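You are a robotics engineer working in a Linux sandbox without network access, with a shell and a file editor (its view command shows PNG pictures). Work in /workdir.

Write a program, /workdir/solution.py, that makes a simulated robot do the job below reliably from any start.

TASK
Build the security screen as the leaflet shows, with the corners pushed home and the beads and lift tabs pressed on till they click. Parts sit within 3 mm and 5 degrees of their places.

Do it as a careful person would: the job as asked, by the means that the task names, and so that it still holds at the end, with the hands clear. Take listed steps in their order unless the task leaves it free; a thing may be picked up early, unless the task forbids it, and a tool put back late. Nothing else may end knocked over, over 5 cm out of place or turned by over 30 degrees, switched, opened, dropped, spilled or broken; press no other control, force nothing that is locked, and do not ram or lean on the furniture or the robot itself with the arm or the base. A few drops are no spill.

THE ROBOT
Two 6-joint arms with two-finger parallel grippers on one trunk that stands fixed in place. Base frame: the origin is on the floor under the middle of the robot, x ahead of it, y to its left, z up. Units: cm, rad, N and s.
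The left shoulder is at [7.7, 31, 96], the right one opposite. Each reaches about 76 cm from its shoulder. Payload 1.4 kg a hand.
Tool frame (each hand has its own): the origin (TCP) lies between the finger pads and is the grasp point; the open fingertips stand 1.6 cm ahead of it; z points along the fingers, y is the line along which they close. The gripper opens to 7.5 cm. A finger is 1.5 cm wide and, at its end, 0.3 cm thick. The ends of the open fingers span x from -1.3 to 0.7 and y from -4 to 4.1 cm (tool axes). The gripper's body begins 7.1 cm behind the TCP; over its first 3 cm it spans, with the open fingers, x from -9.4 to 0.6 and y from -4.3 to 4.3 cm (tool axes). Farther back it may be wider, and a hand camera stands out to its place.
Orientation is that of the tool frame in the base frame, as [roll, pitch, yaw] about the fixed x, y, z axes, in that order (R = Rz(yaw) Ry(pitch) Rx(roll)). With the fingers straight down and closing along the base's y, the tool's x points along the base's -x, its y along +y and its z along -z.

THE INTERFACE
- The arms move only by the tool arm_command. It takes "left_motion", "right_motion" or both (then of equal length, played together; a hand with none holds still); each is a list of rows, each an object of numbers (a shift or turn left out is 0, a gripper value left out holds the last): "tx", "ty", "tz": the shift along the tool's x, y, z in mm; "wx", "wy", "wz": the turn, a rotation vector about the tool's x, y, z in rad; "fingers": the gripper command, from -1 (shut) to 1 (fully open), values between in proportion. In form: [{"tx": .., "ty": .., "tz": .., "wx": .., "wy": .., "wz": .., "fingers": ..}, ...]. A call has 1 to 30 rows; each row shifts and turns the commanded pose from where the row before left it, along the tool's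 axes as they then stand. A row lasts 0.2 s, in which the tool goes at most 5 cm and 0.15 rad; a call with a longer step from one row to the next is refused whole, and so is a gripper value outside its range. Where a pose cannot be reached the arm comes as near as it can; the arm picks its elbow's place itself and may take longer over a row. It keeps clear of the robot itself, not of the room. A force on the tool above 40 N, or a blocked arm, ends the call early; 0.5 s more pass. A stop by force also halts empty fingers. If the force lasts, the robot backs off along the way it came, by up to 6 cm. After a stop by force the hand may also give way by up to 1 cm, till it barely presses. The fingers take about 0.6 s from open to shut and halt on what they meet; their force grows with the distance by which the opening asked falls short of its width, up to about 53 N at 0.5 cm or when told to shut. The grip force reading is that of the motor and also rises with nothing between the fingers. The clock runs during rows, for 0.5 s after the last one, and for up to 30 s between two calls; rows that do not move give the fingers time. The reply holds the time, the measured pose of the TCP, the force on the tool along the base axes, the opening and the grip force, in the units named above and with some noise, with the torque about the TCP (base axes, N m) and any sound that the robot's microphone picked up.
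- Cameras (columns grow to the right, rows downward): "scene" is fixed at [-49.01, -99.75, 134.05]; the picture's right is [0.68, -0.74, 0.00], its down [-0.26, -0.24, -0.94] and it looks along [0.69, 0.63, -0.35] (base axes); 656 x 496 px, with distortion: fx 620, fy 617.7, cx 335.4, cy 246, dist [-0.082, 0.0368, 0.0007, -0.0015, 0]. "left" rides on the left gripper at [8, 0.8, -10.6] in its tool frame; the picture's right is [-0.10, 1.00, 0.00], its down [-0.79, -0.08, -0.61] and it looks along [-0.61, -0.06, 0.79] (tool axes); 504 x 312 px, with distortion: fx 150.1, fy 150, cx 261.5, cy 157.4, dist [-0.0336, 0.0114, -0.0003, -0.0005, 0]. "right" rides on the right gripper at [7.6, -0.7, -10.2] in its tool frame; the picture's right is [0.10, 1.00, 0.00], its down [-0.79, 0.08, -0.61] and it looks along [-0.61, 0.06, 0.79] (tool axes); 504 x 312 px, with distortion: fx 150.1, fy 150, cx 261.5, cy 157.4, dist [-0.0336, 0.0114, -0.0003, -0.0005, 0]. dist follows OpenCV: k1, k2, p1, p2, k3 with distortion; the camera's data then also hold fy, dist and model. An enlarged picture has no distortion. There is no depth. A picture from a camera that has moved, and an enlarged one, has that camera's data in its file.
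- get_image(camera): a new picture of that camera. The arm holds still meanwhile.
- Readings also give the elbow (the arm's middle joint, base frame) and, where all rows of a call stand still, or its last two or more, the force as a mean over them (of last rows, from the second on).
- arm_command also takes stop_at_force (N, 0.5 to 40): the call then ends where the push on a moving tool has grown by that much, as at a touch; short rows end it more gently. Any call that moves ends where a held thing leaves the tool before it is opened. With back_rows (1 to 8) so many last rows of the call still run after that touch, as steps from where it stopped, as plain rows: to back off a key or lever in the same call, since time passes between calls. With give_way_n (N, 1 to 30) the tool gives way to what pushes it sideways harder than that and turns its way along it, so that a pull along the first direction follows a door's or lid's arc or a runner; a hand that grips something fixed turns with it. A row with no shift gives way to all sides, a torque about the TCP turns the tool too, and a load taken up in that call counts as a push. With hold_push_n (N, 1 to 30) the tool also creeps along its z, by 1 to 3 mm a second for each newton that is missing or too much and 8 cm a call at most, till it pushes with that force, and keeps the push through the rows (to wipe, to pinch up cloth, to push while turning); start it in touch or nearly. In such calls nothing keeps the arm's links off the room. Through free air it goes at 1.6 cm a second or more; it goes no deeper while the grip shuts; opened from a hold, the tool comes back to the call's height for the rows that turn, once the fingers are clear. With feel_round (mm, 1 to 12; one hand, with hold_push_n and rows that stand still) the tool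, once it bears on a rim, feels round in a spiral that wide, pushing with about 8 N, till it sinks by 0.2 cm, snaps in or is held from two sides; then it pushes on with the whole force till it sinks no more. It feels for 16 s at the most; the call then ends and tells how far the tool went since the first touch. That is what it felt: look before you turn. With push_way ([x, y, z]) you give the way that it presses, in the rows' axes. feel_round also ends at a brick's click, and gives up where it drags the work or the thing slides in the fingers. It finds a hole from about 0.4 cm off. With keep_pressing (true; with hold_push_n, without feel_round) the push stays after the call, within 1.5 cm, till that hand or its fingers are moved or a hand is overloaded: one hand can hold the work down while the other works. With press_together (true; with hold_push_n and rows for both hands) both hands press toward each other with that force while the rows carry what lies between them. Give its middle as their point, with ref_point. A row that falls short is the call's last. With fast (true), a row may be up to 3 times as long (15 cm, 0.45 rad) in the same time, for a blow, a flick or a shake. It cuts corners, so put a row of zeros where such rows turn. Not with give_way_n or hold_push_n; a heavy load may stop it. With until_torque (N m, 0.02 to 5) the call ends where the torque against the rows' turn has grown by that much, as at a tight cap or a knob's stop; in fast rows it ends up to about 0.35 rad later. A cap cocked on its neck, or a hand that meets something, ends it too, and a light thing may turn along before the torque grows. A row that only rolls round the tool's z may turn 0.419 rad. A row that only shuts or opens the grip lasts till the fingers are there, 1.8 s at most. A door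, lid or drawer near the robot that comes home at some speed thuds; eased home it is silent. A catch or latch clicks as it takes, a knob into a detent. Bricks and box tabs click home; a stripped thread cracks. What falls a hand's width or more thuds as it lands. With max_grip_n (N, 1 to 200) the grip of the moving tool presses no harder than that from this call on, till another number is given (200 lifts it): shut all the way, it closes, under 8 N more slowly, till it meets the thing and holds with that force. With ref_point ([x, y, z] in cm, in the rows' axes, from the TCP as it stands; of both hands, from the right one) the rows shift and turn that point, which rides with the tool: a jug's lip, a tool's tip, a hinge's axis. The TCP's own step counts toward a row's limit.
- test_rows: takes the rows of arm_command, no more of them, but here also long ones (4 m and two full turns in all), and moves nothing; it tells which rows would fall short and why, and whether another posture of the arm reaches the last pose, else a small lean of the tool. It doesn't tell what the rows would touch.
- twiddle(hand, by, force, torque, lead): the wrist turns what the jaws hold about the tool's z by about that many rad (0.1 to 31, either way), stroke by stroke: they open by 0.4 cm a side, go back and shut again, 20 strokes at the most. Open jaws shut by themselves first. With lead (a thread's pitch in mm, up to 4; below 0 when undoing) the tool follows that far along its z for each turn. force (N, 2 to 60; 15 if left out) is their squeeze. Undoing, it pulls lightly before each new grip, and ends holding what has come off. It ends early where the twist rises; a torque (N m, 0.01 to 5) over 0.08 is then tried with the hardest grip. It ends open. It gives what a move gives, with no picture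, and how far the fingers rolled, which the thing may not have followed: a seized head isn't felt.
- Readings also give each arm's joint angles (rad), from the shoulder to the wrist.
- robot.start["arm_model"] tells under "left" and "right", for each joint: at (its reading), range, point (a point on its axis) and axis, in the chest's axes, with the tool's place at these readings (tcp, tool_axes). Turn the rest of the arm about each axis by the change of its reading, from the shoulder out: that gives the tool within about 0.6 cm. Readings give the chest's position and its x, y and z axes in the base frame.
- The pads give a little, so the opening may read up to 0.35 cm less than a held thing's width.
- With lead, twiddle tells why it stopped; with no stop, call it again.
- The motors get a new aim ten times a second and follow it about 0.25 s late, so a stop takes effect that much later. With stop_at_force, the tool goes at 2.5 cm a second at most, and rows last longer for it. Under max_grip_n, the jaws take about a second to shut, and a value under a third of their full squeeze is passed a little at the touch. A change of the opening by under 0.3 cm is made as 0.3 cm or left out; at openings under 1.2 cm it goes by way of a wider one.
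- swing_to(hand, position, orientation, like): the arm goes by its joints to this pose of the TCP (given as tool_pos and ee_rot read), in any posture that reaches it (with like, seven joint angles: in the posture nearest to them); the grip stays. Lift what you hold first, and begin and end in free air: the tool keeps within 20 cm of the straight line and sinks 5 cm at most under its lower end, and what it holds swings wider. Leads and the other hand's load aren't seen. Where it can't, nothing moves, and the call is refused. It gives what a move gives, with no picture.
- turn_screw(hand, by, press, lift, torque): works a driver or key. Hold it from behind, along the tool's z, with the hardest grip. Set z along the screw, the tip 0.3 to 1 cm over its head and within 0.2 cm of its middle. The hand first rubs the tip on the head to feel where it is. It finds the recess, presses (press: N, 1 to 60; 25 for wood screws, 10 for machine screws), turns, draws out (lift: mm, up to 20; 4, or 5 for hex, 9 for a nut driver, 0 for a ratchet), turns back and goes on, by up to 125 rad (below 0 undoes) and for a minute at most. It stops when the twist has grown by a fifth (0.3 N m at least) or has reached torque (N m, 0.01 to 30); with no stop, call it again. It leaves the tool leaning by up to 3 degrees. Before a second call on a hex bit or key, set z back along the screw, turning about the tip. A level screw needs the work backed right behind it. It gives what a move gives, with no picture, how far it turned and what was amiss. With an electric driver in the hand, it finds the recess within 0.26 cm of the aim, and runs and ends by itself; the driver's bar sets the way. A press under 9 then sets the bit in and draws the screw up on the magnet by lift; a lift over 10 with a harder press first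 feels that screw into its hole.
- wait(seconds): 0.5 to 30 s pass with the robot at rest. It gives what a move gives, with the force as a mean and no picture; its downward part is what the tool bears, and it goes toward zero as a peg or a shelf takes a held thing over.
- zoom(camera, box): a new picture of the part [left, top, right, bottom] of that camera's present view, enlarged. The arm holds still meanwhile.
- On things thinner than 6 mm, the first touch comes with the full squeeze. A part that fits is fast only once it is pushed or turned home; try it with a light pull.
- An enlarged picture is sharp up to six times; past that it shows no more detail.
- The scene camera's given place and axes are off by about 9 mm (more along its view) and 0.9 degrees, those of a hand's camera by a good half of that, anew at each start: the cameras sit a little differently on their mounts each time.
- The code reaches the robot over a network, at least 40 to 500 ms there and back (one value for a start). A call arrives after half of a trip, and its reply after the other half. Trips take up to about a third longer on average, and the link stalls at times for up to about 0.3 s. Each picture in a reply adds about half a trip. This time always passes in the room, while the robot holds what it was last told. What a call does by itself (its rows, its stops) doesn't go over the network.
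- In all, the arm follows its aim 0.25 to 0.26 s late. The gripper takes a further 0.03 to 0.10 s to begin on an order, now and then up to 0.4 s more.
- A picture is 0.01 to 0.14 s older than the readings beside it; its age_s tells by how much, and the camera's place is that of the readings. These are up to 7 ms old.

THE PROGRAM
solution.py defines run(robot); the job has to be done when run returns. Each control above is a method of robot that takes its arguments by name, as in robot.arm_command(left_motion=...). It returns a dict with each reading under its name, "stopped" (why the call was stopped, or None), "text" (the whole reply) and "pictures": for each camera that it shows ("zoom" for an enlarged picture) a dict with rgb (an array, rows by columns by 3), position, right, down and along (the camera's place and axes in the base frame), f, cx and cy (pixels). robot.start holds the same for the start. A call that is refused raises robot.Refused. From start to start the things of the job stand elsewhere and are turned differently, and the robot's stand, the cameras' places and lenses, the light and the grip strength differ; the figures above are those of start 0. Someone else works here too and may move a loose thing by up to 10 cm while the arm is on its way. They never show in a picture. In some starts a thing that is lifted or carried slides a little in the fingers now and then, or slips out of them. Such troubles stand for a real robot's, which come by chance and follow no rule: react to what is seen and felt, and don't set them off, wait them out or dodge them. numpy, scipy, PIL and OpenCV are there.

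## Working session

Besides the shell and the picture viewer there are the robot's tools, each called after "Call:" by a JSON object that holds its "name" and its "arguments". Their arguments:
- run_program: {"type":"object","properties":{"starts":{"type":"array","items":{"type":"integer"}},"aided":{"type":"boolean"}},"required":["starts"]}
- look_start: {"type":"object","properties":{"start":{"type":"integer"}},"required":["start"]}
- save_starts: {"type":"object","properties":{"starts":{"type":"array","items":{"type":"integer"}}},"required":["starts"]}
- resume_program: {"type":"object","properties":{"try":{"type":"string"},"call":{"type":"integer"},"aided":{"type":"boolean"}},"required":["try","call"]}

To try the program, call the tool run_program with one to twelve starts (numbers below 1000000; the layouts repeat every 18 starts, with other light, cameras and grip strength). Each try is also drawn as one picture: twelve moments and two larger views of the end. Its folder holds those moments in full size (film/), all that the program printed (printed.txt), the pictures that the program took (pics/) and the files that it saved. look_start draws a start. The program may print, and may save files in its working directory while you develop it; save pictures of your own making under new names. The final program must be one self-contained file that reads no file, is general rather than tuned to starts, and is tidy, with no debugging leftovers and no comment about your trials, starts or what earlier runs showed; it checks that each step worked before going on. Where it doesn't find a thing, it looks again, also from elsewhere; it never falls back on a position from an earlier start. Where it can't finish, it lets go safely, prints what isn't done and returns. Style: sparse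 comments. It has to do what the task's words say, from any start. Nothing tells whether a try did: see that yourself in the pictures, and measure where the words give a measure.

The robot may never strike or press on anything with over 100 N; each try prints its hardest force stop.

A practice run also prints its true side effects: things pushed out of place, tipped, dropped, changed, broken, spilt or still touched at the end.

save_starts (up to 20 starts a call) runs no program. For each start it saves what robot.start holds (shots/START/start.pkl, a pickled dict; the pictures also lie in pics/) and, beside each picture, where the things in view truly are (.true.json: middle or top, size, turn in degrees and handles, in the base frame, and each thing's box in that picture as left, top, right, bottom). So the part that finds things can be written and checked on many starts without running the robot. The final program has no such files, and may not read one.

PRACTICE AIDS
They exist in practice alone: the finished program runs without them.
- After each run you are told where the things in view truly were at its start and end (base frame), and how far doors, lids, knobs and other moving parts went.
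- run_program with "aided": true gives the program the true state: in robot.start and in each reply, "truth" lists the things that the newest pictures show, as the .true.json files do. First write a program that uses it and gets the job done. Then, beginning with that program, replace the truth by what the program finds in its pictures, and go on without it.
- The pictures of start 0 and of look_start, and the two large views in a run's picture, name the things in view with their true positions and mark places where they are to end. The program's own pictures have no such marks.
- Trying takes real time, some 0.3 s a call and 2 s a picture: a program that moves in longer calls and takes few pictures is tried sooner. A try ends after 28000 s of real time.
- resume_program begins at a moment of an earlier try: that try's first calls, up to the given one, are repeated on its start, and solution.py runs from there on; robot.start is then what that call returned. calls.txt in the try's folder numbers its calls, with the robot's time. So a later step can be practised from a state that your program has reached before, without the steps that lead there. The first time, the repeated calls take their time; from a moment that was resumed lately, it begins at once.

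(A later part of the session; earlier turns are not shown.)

```bash
cd /workdir && ls -la . src && wc -l src/*.py && cat src/a_math.py src/b_kin.py src/c_shapes.py
```

```text
.:
total 80
drwxr-xr-x  9 agent agent 4096 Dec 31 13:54 .
drwxr-xr-x 22 root  root  4096 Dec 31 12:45 ..
-rw-r--r--  1 agent agent 4183 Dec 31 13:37 ba.py
-rw-r--r--  1 agent agent 1922 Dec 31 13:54 dev.py
-rw-r--r--  1 agent agent 1634 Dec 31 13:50 dims.py
-rw-r--r--  1 agent agent 1476 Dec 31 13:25 exp_base.py
-rw-r--r--  1 agent agent 2271 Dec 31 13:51 fingfit.py
-rw-r--r--  1 agent agent 1905 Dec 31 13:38 kinfit.py
-rw-r--r--  1 agent agent  630 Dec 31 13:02 montage.py
drwxr-xr-x  3 agent agent 4096 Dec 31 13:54 old
drwxr-xr-x  2 agent agent 4096 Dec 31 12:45 pics
drwxr-xr-x  9 agent agent 4096 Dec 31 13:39 runs
drwxr-xr-x 20 agent agent 4096 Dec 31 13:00 shots
-rw-r--r--  1 agent agent 7836 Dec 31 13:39 solution.py
drwxr-xr-x  2 agent agent 4096 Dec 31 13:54 src
drwxr-xr-x  3 agent agent 4096 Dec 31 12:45 start0
drwxr-xr-x  2 agent agent 4096 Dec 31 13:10 v

src:
total 68
drwxr-xr-x 2 agent agent 4096 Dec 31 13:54 .
drwxr-xr-x 9 agent agent 4096 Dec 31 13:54 ..
-rw-r--r-- 1 agent agent 1517 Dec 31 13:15 a_math.py
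-rw-r--r-- 1 agent agent 3866 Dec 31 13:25 b_kin.py
-rw-r--r-- 1 agent agent 5597 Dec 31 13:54 c_shapes.py
-rw-r--r-- 1 agent agent 8739 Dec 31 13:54 d_edges.py
-rw-r--r-- 1 agent agent 6342 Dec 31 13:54 e_hand.py
-rw-r--r-- 1 agent agent 7978 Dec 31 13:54 f_world.py
-rw-r--r-- 1 agent agent 8822 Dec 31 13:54 g_plan.py
-rw-r--r-- 1 agent agent 2072 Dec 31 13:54 h_grips.py
   73 src/a_math.py
   72 src/b_kin.py
  122 src/c_shapes.py
  175 src/d_edges.py
  140 src/e_hand.py
  153 src/f_world.py
  169 src/g_plan.py
   47 src/h_grips.py
  951 total
import itertools

import cv2
import numpy as np
from scipy import ndimage
from scipy.spatial import ConvexHull
from scipy.spatial.transform import Rotation

PI = np.pi
DEG = PI / 180
UP = np.array([0.0, 0.0, 1.0])


# ---------------------------------------------------------------- poses

def rot(vector):
    return cv2.Rodrigues(np.asarray(vector, float))[0]


def rotvec(matrix):
    return Rotation.from_matrix(matrix[:3, :3]).as_rotvec()


def pose(position=(0, 0, 0), rotation=None):
    T = np.eye(4)
    T[:3, 3] = position
    if rotation is not None:
        T[:3, :3] = rotation
    return T


def flat(x, y, yaw, z=0.0):
    return pose((x, y, z), rot((0, 0, yaw)))


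def inv(T):
    return pose(-T[:3, :3].T @ T[:3, 3], T[:3, :3].T)


def apply(T, points):
    return np.asarray(points, float) @ T[:3, :3].T + T[:3, 3]


def yaw_of(T):
    return np.arctan2(T[1, 0], T[0, 0])


def wrap(angle):
    return (angle + PI) % (2 * PI) - PI


def norm(vector):
    return np.linalg.norm(vector, axis=-1)


def unit(vector):
    vector = np.asarray(vector, float)
    return vector / (norm(vector)[..., None] + 1e-12)


def shifted(T, shift):
    return pose(T[:3, 3] + shift, T[:3, :3])


def nudged(T, step):
    """T shifted by step[:3] and turned about its own origin by step[3:], in base axes."""
    return pose(T[:3, 3] + step[:3], rot(step[3:]) @ T[:3, :3])


def between(A, B):
    """The step for which nudged(A, step) is B."""
    return np.r_[B[:3, 3] - A[:3, 3], rotvec(B[:3, :3] @ A[:3, :3].T)]


# ---------------------------------------------------------------- kinematics

class Chain:
    """Closed-form kinematics. Joints: base yaw, three pitches, wrist swing, tool roll."""

    def __init__(self, model, chest):
        R, t, points, axes = np.eye(3), np.zeros(3), [], []
        used = [i for i, axis in enumerate(model["axis"]) if norm(np.array(axis)) > 0.5]
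        for i in used:
            axis, point = unit(model["axis"][i]), np.array(model["point"][i])
            points.append(R @ point + t + chest)
            axes.append(R @ axis)
            back = rot(-model["at"][i] * axis)
            t, R = t + R @ (point - back @ point), R @ back
        tool_axes = R @ np.array(model["tool_axes"]).T
        self.base = np.r_[points[0][:2], points[1][2]]
        self.shoulder = points[1][0] - points[0][0]
        self.upper = points[2][2] - points[1][2]
        fore = points[3] - points[2]
        self.fore, self.crook = np.hypot(fore[0], fore[2]), np.arctan2(fore[0], fore[2])
        self.neck = points[4][2] - points[3][2]
        self.wrist = tool_axes.T @ (points[3] + self.neck * UP - (R @ model["tcp"] + t + chest))
        self.sign = np.sign([axes[0][2], axes[1][1], axes[2][1], axes[3][1], axes[4][0], axes[5] @ tool_axes[:, 2]])
        self.zero = np.array([0, 0, 0, 0, np.arctan2(-tool_axes[1, 2], tool_axes[2, 2]), 0])
        self.used = used
        ends = np.array(model["range"])[used] * self.sign[:, None] + self.zero[:, None]
        self.low, self.high = ends.min(1), ends.max(1)
        self.low[2] = 0.1 - self.crook

    def from_reading(self, angles):
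        return np.array(angles)[self.used] * self.sign + self.zero

    def frames(self, q):
        """Points on the six joint axes, the axes, and the tool's pose."""
        out, side = np.array([np.cos(q[0]), np.sin(q[0]), 0]), np.array([-np.sin(q[0]), np.cos(q[0]), 0])
        points = [self.base, self.base + self.shoulder * out]
        pitch = q[1] + q[2] + q[3]
        for length, angle in ((self.upper, q[1]), (self.fore, q[1] + q[2] + self.crook), (self.neck, pitch)):
            points.append(points[-1] + length * (np.sin(angle) * out + np.cos(angle) * UP))
        neck = rot(q[0] * UP) @ rot((0, pitch, 0))
        R = neck @ rot((q[4], 0, 0)) @ rot(q[5] * UP)
        axes = np.array([UP, side, side, side, neck[:, 0], R[:, 2]])
        return np.array(points + points[-1:]), axes, pose(points[-1] - R @ self.wrist, R)

    def forward(self, q):
        return self.frames(q)[2]

    def jacobian(self, q):
        points, axes, T = self.frames(q)
        return np.vstack([np.cross(axes, T[:3, 3] - points).T, axes.T])

    def inverse(self, T):
        """Joint angles for one pose or a stack of poses, and the angle left to the nearest limit."""
        R = T[..., :3, :3]
        w = T[..., :3, 3] + R @ self.wrist - self.base
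        yaw = np.arctan2(w[..., 1], w[..., 0])
        c, s = np.cos(yaw)[..., None], np.sin(yaw)[..., None]
        out, side, up = c * R[..., 0, :] + s * R[..., 1, :], c * R[..., 1, :] - s * R[..., 0, :], R[..., 2, :]
        swing = -np.arcsin(np.clip(side[..., 2], -1, 1))
        pitch = np.arctan2(out[..., 2], up[..., 2]) % (2 * PI)
        roll = np.arctan2(side[..., 0], side[..., 1])
        r = np.hypot(w[..., 0], w[..., 1]) - self.shoulder - self.neck * np.sin(pitch)
        z = w[..., 2] - self.neck * np.cos(pitch)
        cosine = (r * r + z * z - self.upper ** 2 - self.fore ** 2) / (2 * self.upper * self.fore)
        bend = np.arccos(np.clip(cosine, -1, 1))
        lift = np.arctan2(r, z) - np.arctan2(self.fore * np.sin(bend), self.upper + self.fore * np.cos(bend))
        elbow = bend - self.crook
        q = np.stack([yaw, lift, elbow, pitch - lift - elbow, swing, roll], -1)
        room = np.minimum(q - self.low, self.high - q).min(-1)
        return q, room - np.maximum(cosine - 1, 0)


# ---------------------------------------------------------------- shapes (cm)

class Solid:
    """A convex piece: its corners, face planes and sharp edges."""

    def __init__(self, points, sharp=True):
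        points = np.array(points, float)
        hull = ConvexHull(points)
        self.points = points[hull.vertices]
        self.planes = np.unique(hull.equations.round(6) + 0.0, axis=0)
        on = np.abs(self.points @ self.planes[:, :3].T + self.planes[:, 3]) < 1e-4
        pairs = itertools.combinations(range(len(self.points)), 2) if sharp else ()
        self.edges = [self.points[[i, j]] for i, j in pairs if (on[i] & on[j]).sum() > 1]

    def gap(self, points):
        return (points @ self.planes[:, :3].T + self.planes[:, 3]).max(-1)

    def entry(self, eye, rays, grow=0.0):
        """How far along each ray it enters the piece; inf for a miss."""
        rate = rays @ self.planes[:, :3].T + 1e-12
        at = (grow - self.planes[:, :3] @ eye - self.planes[:, 3]) / rate
        near = np.where(rate < 0, at, 0).max(1)
        far = np.where(rate > 0, at, np.inf).min(1)
        return np.where(near < far, near, np.inf)


class Shape:
    """A union of convex pieces, with the creases of its surface as straight segments."""

    def __init__(self, *solids):
        self.solids = solids
        self.points = np.vstack([s.points for s in solids])
        self.middle = (self.points.min(0) + self.points.max(0)) / 2
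        edges = []
        turn = (np.arange(24) + 0.5) * PI / 12
        for a, b in (edge for s in solids for edge in s.edges):
            n = max(2, int(round(norm(b - a) / 0.05)))
            across = np.linalg.svd((b - a)[None])[2][1:]
            ring = 0.01 * np.c_[np.cos(turn), np.sin(turn)] @ across
            along = a + (b - a) * ((np.arange(n) + 0.5) / n)[:, None]
            filled = (self.gap(along[:, None] + ring) < 0).mean(1)
            for run in ndimage.find_objects(ndimage.label((abs(filled - 0.5) > 0.05) & (filled < 0.95))[0]):
                ends = a + (b - a) * np.array([[run[0].start], [run[0].stop]]) / n
                if not any(norm(ends.mean(0) - e.mean(0)) < 0.02 for e in edges):
                    edges.append(ends)
        self.edges = np.array(edges).reshape(-1, 2, 3)
        dots = np.vstack([self.points] + [np.linspace(a, b, int(norm(b - a)) + 2) for s in solids for a, b in s.edges])
        self.dots = dots[np.unique(np.floor(dots / 0.7), axis=0, return_index=True)[1]]

    def gap(self, points):
        return np.min([s.gap(points) for s in self.solids], axis=0)


def box(xs, ys, zs, sharp=True):
    return Solid(list(itertools.product(xs, ys, zs)), sharp)


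def plate(xs, ys, height):
    """A low box, whose lower edges are lost in its shadow."""
    solid = box(xs, ys, (0, height))
    solid.edges = [edge for edge in solid.edges if edge[:, 2].min() > 0]
    return solid


def peg(x, y, radius, low, high):
    ring = [(x + radius * np.cos(a), y + radius * np.sin(a)) for a in np.arange(8) * PI / 4]
    return Solid([(*p, z) for p in ring for z in (low, high)], sharp=False)


LONG, SHORT, TUBE, HEIGHT, FLANGE, LEDGE = 21.6, 14.6, 2.0, 1.4, 1.2, 0.25
SHOULDER, TANG, STUD = 2.2, 2.2, 6.0


def rail_shape(length, studs=()):
    """Origin under the tube's middle, x along it, the flange towards +y."""
    xs = (-length / 2, length / 2)
    return Shape(box(xs, (-1, 1), (0, HEIGHT)), plate(xs, (1, 1 + FLANGE), LEDGE),
                 *[peg(x, 0, 0.25, HEIGHT, 1.9) for x in studs])


def corner_shape():
    """Origin under the crossing of the tubes' axes, tangs along +x and +y."""
    tang = [(x, y * (0.78 - cut), 0.7 + z * (0.48 - cut)) for y in (-1, 1) for z in (-1, 1)
            for x, cut in ((SHOULDER, 0), (SHOULDER + TANG - 0.2, 0), (SHOULDER + TANG, 0.18))]
    return Shape(box((-1, SHOULDER), (-1, 1), (0, HEIGHT)), box((-1, 1), (1, SHOULDER), (0, HEIGHT)),
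                 plate((1, SHOULDER), (1, SHOULDER), LEDGE), Solid(tang), Solid(np.array(tang)[:, [1, 0, 2]]))


def bead_shape(length):
    section = [(a * y, 0.6 + b * z) for y, z in ((0.55, 0.5), (0.45, 0.6)) for a in (-1, 1) for b in (-1, 1)]
    return Shape(Solid([(x, *p) for x in (-length / 2, length / 2) for p in section]))


SHAPES = {
    "studded rail": rail_shape(LONG, (-STUD, STUD)),
    "top rail": rail_shape(LONG),
    "short rail": rail_shape(SHORT),
    "corner": corner_shape(),
    "short bead": bead_shape(16.8),
    "black bead": bead_shape(21.4),
    "brown bead": bead_shape(21.4),
    "tab": Shape(box((-1.4, 1.4), (-0.8, 0.8), (0, 1.0)), box((-1.4, 1.4), (-0.17, 0.17), (1.0, 2.0))),
    "fence": Shape(plate((-9.5, 9.5), (-1.1, 1.1), 0.4), *[peg(x, 0, 0.35, 0.4, 0.6) for x in (-7.5, 0, 7.5)]),
    "stand": Shape(box((-7, 7), (-2.8, 2.8), (0, 3.2))),
    "mesh": Shape(box((-11.85, 11.85), (-8.35, 8.35), (0, 0.2))),
}


def finger_shape(side, spare=0.0):
    """In tool axes, with the pad at y = 0."""
    levels = [(TIP + spare, 0.0, 0.27, -0.57), (-1.1, 0.02, 0.75, -2.85), (-4.7, 0.3, 2.23, -5.9), (-7.1, 0.3, 2.25, -9.5)]
    return Shape(*[Solid([(x, side * y, z) for z, inner, outer, back in pair for y in (inner - spare, outer + spare)
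                          for x in (0.57 + spare, back - spare)], sharp=not spare) for pair in zip(levels, levels[1:])])


TIP = 1.6
FINGERS = {side: finger_shape(side) for side in (-1, 1)}
FINGER_COVERS = {side: finger_shape(side, 0.1) for side in (-1, 1)}
PALM = Shape(box((-9.8, 1.0), (-5, 5), (-9.6, -6.9), False), box((-7.8, -1), (-3.4, 3.4), (-27, -9), False))
CAMERA_BOOM = Shape(box((-1, 11), (-2.5, 2.5), (-14, -9.5), False))
```

```bash
cd /workdir && cat src/d_edges.py src/e_hand.py
```

```text
# ---------------------------------------------------------------- matching shapes to pictures

TABLE, WHITE, GREY, BLACK, BROWN, BLUE, WOOD, MESH, UNKNOWN = range(9)
PAINT = {"studded rail": WHITE, "top rail": WHITE, "short rail": WHITE, "corner": GREY, "short bead": BLACK,
         "black bead": BLACK, "brown bead": BROWN, "tab": BLUE, "fence": WOOD, "stand": WOOD, "mesh": MESH,
         "finger": BLACK}
OPPONENT = np.array([[1 / 3, 1 / 3, 1 / 3], [1, -1, 0], [0, -1, 1]], np.float32)
NOMINAL = np.log(np.array([(70, 100, 75), (190, 190, 170), (85, 88, 85), (28, 28, 28), (110, 60, 30), (30, 65, 130),
                           (170, 125, 60), (45, 52, 48), (70, 100, 75)]) + 8.0) @ OPPONENT.T


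class Body:
    """A shape placed relative to its parent: the room (None), a hand or another body."""

    def __init__(self, name, rel, shape=None, parent=None):
        self.name, self.rel, self.parent = name, rel, parent
        self.shape = shape or SHAPES[name]
        self.paint = PAINT.get(name, UNKNOWN)
        self.slot = None

    @property
    def T(self):
        return self.rel if self.parent is None else self.parent.T @ self.rel

    @property
    def root(self):
        return self.parent.root if isinstance(self.parent, Body) else self

    @property
    def points(self):
        return apply(self.T, self.shape.points)

    @property
    def middle(self):
        return apply(self.T, self.shape.middle)


class Picture:
    def __init__(self, data):
        rgb = cv2.GaussianBlur(data["rgb"].astype(np.float32), (0, 0), 0.6)
        self.rgb = rgb
        self.f, self.centre = data["f"], np.array([data["cx"], data["cy"]])
        self.size = np.array(rgb.shape[1::-1])
        u, _, v = np.linalg.svd(np.c_[data["right"], data["down"], data["along"]])
        self.given = pose(data["position"], u @ v)

    def pixels(self, local):
        return local[..., :2] / np.maximum(local[..., 2:], 0.1) * self.f + self.centre

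    def rays(self, pixels):
        xy = (pixels - self.centre) / self.f
        return np.concatenate([xy, np.ones(xy.shape[:-1] + (1,))], -1)

    def shows(self, pixels, margin=0):
        return ((pixels >= margin) & (pixels <= self.size - 1 - margin)).all(-1)

    def sample(self, pixels, image=None):
        grid = pixels.reshape(len(pixels), -1, 2).astype(np.float32)
        values = cv2.remap(self.rgb if image is None else image, grid, None, cv2.INTER_LINEAR,
                           borderMode=cv2.BORDER_REPLICATE)
        return values.reshape(pixels.shape[:-1] + (-1,))

    def tones(self, rgb):
        return np.log(rgb + 8) @ OPPONENT.T


def trace(camera, rays, bodies, grow=0.0):
    """Depth and index of the first body on each ray (camera axes, unit depth); index -1 for none."""
    depth, first = np.full(len(rays), np.inf), np.full(len(rays), -1)
    for index, body in enumerate(bodies):
        seen = inv(camera) @ body.T
        eye = inv(seen)[:3, 3]
        for solid in body.shape.solids:
            local = apply(seen, solid.points)
            if local[:, 2].max() <= 0:
                continue
            near = slice(None)
            if local[:, 2].min() > 0.1:
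                xy = local[:, :2] / local[:, 2:]
                (x0, y0), (x1, y1) = xy.min(0), xy.max(0)
                near = np.flatnonzero((rays[:, 0] > x0) & (rays[:, 0] < x1) & (rays[:, 1] > y0) & (rays[:, 1] < y1))
                if not len(near):
                    continue
            entry = solid.entry(eye, rays[near] @ seen[:3, :3], grow)
            first[near] = np.where(entry < depth[near], index, first[near])
            depth[near] = np.minimum(entry, depth[near])
    return depth, first


def segments(picture, camera, bodies, length=14):
    """The bodies' edges cut into pieces of about that many pixels: ends (body, camera axes), body and edge."""
    own, local, owner, edge = [], [], [], []
    for index, body in enumerate(bodies):
        seen = inv(camera) @ body.T
        edges = body.shape.edges
        ends = apply(seen, edges)
        span = norm(edges[:, 1] - edges[:, 0]) * picture.f / np.maximum(ends[..., 2].mean(1), 8)
        span = np.minimum(span, norm(np.diff(picture.pixels(ends), axis=1)[:, 0]))
        count = np.ceil(span / length).astype(int)
        which = np.repeat(np.arange(len(edges)), count)
        step = np.arange(len(which)) - (np.cumsum(count) - count)[which]
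        share = (step[:, None] + [0.1, 0.9]) / count[which, None]
        own.append(edges[which, :1] + share[..., None] * (edges[which, 1:] - edges[which, :1]))
        local.append(apply(seen, own[-1]))
        owner.append(np.full(len(which), index))
        edge.append(which + 200 * index)
    return [np.concatenate(column) for column in (own, local, owner, edge)]


class Matches:
    """The pieces of edge that a picture should show, and the places across them where it does show one."""

    def __init__(self, picture, camera, bodies, screens):
        self.picture, self.bodies = picture, bodies
        own, local, owner, edge = segments(picture, camera, bodies)
        pixels = picture.pixels(local)
        length = norm(pixels[:, 1] - pixels[:, 0])
        keep = np.flatnonzero((local[..., 2] > 3).all(1) & picture.shows(pixels, 3).all(1) & (length > 3))
        depth, _ = trace(camera, picture.rays(pixels[keep]).reshape(-1, 3), bodies + screens, -0.01)
        keep = keep[(depth.reshape(-1, 2) > local[keep, :, 2]).all(1)]
        normal = unit((pixels[keep, 1] - pixels[keep, 0])[:, ::-1] * [1, -1])
        beside = pixels[keep].mean(1)[:, None] + normal[:, None] * np.array([[-1.5], [1.5]])
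        _, first = trace(camera, picture.rays(beside).reshape(-1, 3), bodies + screens)
        paints = np.array([b.paint for b in bodies + screens] + [TABLE])[first].reshape(-1, 2)
        known = (paints != UNKNOWN).all(1)
        keep, self.normal, self.paints = keep[known], normal[known], paints[known]
        self.point, self.owner, self.ends = own[keep].mean(1), owner[keep], pixels[keep]
        self.outline = self.paints[:, 0] != self.paints[:, 1]
        self.weight = np.minimum(length[keep] / 11, 1) / (1 + np.bincount(edge[keep])[edge[keep]] / 4)
        self.place = self.trust = np.zeros((len(keep), 1))

    def search(self, reach):
        if not len(self.point):
            return self
        offsets = np.arange(-reach - 3, reach + 4)
        line = self.ends[:, :1] + np.linspace(0, 1, 7)[:, None] * (self.ends[:, 1:] - self.ends[:, :1])
        profile = self.picture.sample(line[:, :, None] + offsets[:, None] * self.normal[:, None, None]).mean(1)
        slope = norm(profile[:, 2:] - profile[:, :-2]) / 2
        before, peak, after = slope[:, 1:-3], slope[:, 2:-2], slope[:, 3:-1]
        shift = np.clip((before - after) / np.minimum(2 * (before + after - 2 * peak), -1e-6), -0.5, 0.5)
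        tones = self.picture.tones(profile)
        change = (tones[:, 5:-1] - tones[:, 1:-5]) * [1, 2, 2]
        strength = norm(change) ** 2
        trust = ((peak >= before) & (peak > after)) * strength / (strength + 0.04)
        expected = (NOMINAL[self.paints[:, 1]] - NOMINAL[self.paints[:, 0]]) * [1, 2, 2]
        agree = np.clip(0.3 + (unit(change) * unit(expected)[:, None]).sum(-1), 0.01, 1)
        trust *= np.where(self.outline[:, None], agree, 0.3)
        best = np.argsort(-trust, axis=1)[:, :5]
        self.trust = np.take_along_axis(trust, best, 1)
        middle = (self.ends.mean(1) * self.normal).sum(1)
        self.place = np.take_along_axis(offsets[3:-3] + shift, best, 1) + middle[:, None]
        return self

    def project(self, camera):
        """Updates the points' places in the base frame, the pixels gained per cm there, and the pixels off."""
        poses = np.array([b.T for b in self.bodies])[self.owner]
        self.world = np.einsum("nij,nj->ni", poses[:, :3, :3], self.point) + poses[:, :3, 3]
        local = apply(inv(camera), self.world)
        self.off = self.place - (self.picture.pixels(local) * self.normal).sum(1)[:, None]
        gain = np.c_[self.normal, -(self.normal * local[:, :2]).sum(1) / local[:, 2]] * self.picture.f / local[:, 2:]
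        self.gain = gain @ camera[:3, :3].T
        self.floor = np.hypot(0.9, 0.025 * norm(gain))
        return self

    def twist_gain(self, T):
        return np.c_[self.gain, np.cross(self.world - T[:3, 3], self.gain)]

    def residuals(self, blur):
        """Pixels off, and the support (0 to 1) that the picture gives to each piece within that blur."""
        chance = self.trust * np.exp(-0.5 * (self.off / blur[:, None]) ** 2)
        chance *= (self.outline | (blur < 2.5 * self.floor))[:, None]
        total = chance.sum(1)
        return (chance * self.off).sum(1) / (total + 1e-9), total / (total + 0.1)


# ---------------------------------------------------------------- one arm

TOP = 74.0
OPEN = 7.5
ROW_KEYS = ("tx", "ty", "tz", "wx", "wy", "wz")

# What separates an arm's readings from its true pose, and how large each part may be.
OFFSET, SAG, STRETCH, BASE, TOOL, MOUNT, SLACK = (slice(a, b) for a, b in (
    (0, 6), (6, 10), (10, 16), (16, 19), (19, 22), (22, 28), (28, 34)))
ARM_SPREAD = np.r_[0.012, [0.05] * 5, 0.002, 0.003, 0.007, 0.007, [0.004] * 6, 0.3, 0.3, 0.6, [0.1] * 3,
                   0.4, 0.4, 1.2, [0.006] * 3, [0.07] * 3, [0.003] * 3]
MID_POSTURE = np.array([0, 0.8, 1.3, 1.0, 0, 0])


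class Failed(Exception):
    pass


class Hand:
    def __init__(self, robot, side):
        self.robot, self.side = robot, side
        self.chain = Chain(robot.start["arm_model"][side], np.array(robot.start["chest position"]))
        self.out = np.sign(self.chain.base[1])
        self.error = np.zeros(len(ARM_SPREAD))
        self.mount = np.eye(4)
        self.covers = [Body("cover", np.eye(4), FINGER_COVERS[s], self) for s in (-1, 1)]
        self.palm = Body("palm", np.eye(4), PALM, self)
        self.boom = Body("boom", np.eye(4), CAMERA_BOOM, self)
        self.held = self.slot = None
        self.clicks = 0
        self.take_reading(robot.start)
        self.mount = inv(self.read) @ Picture(robot.start["pictures"][side]).given
        self.update()
        self.command, self.aim, self.looked_from = self.read, self.T, self.q

    def take_reading(self, reply):
        turn = Rotation.from_euler("xyz", reply[self.side + "_ee_rot"]).as_matrix()
        self.read = pose(reply[self.side + "_tool_pos"], turn)
        self.q = self.chain.from_reading(reply[self.side + "_joint angles"])
        self.width = reply[self.side + "_width"]
        self.force = np.array(reply.get(self.side + "_mean force", reply[self.side + "_ft_force"]))
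        for sign, cover in zip((-1, 1), self.covers):
            cover.rel = pose((0, sign * self.width / 2, 0))
        self.update()

    def joint_errors(self, q):
        points, axes, T = self.chain.frames(q)
        centres = np.vstack([(points[1:4] + points[2:5]) / 2, points[4] + 6 * T[:3, 2]])
        weights = np.array([0.144, 0.096, 0.046, 0.108])
        load = np.array([np.cross(UP, weights[min(j - 1, 3):] @ (centres[min(j - 1, 3):] - points[j])) @ axes[j]
                         for j in range(1, 5)])
        return self.error[OFFSET] + np.r_[0, self.error[SAG] * load, 0] + self.error[STRETCH] * (q - MID_POSTURE)

    def update(self):
        """Works out the true poses of tool and camera from the readings."""
        self.true_q = self.q + self.joint_errors(self.q)
        T = nudged(self.chain.forward(self.true_q), between(self.chain.forward(self.q), self.read))
        self.T = nudged(shifted(T, self.error[BASE]) @ pose(self.error[TOOL]), self.error[SLACK])
        self.camera = self.T @ self.mount @ nudged(np.eye(4), self.error[MOUNT])

    def sensitivity(self):
        """How tool and camera shift and turn with each of the arm's errors."""
        kept, T, camera = self.error, self.T, self.camera
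        columns = []
        for step in np.eye(len(kept)) * 1e-4:
            self.error = kept + step
            self.update()
            columns.append(np.r_[between(T, self.T), between(camera, self.camera)] / 1e-4)
        self.error = kept
        self.update()
        return np.split(np.array(columns).T, 2)

    def reading_for(self, T):
        T = shifted(nudged(T, -self.error[SLACK]) @ pose(-self.error[TOOL]), -self.error[BASE])
        q = self.chain.inverse(T)[0]
        return self.chain.forward(q - self.joint_errors(q - self.error[OFFSET]))

    def joints(self, T):
        """True joint angles for true poses, and the angle left to the nearest limit."""
        T = np.array(T)
        T[..., :3, 3] -= self.error[BASE]
        q, room = self.chain.inverse(T)
        motor = q - self.error[OFFSET]
        return q, np.minimum(room + 0.03, np.minimum(motor - self.chain.low, self.chain.high - motor).min(-1))

    def rows(self, commands, width=None):
        rows = []
        for command in commands:
            step, self.command = inv(self.command) @ command, command
            rows.append(dict(zip(ROW_KEYS, map(float, np.r_[10 * step[:3, 3], rotvec(step)]))))
            if width is not None:
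                rows[-1]["fingers"] = float(np.clip(2 * width / OPEN - 1, -1, 1))
        return rows

    def digest(self, reply):
        self.take_reading(reply)
        self.clicks += "click" in reply["text"]
        done = not reply["stopped"] and self.side + " hand out of reach" not in reply["text"]
        if not done:
            self.command, self.aim = self.read, self.T
        return done

    def send(self, commands, width=None, **options):
        for start in range(0, len(commands), 30):
            motion = {self.side + "_motion": self.rows(commands[start:start + 30], width)}
            if not self.digest(self.robot.arm_command(**motion, **options)):
                return False
        return True

    def ramp(self, command, pace=1.5, count=1):
        step = between(self.command, command)
        count = max(count, int(max(norm(step[:3]) / pace, norm(step[3:]) / 0.1)) + 1)
        return [nudged(self.command, step * k / count) for k in range(1, count + 1)]

    def line(self, T, pace=1.5, width=None, **options):
        self.aim = T
        return self.send(self.ramp(self.reading_for(T), pace), width, **options)

    def settle(self, T, within=0.05, tries=5, axes=(1, 1, 1, 1, 1, 1)):
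        """Leads the command past T until the joints' friction has let the tool get there."""
        self.aim = T
        for _ in range(tries):
            miss = between(self.T, T) * axes
            if norm(miss[:3]) < within and norm(miss[3:]) < within / 5:
                return True
            if not self.send(self.ramp(nudged(self.command, 0.8 * miss))):
                break
        return norm((between(self.T, T) * axes)[:3]) < 2 * within

    def set_width(self, width, force=200):
        self.send([self.command], width, max_grip_n=force)
        for _ in range(4):
            before = self.width
            if abs(before - width) < 0.15:
                break
            self.send([self.command])
            if abs(before - self.width) < 0.05:
                break
```

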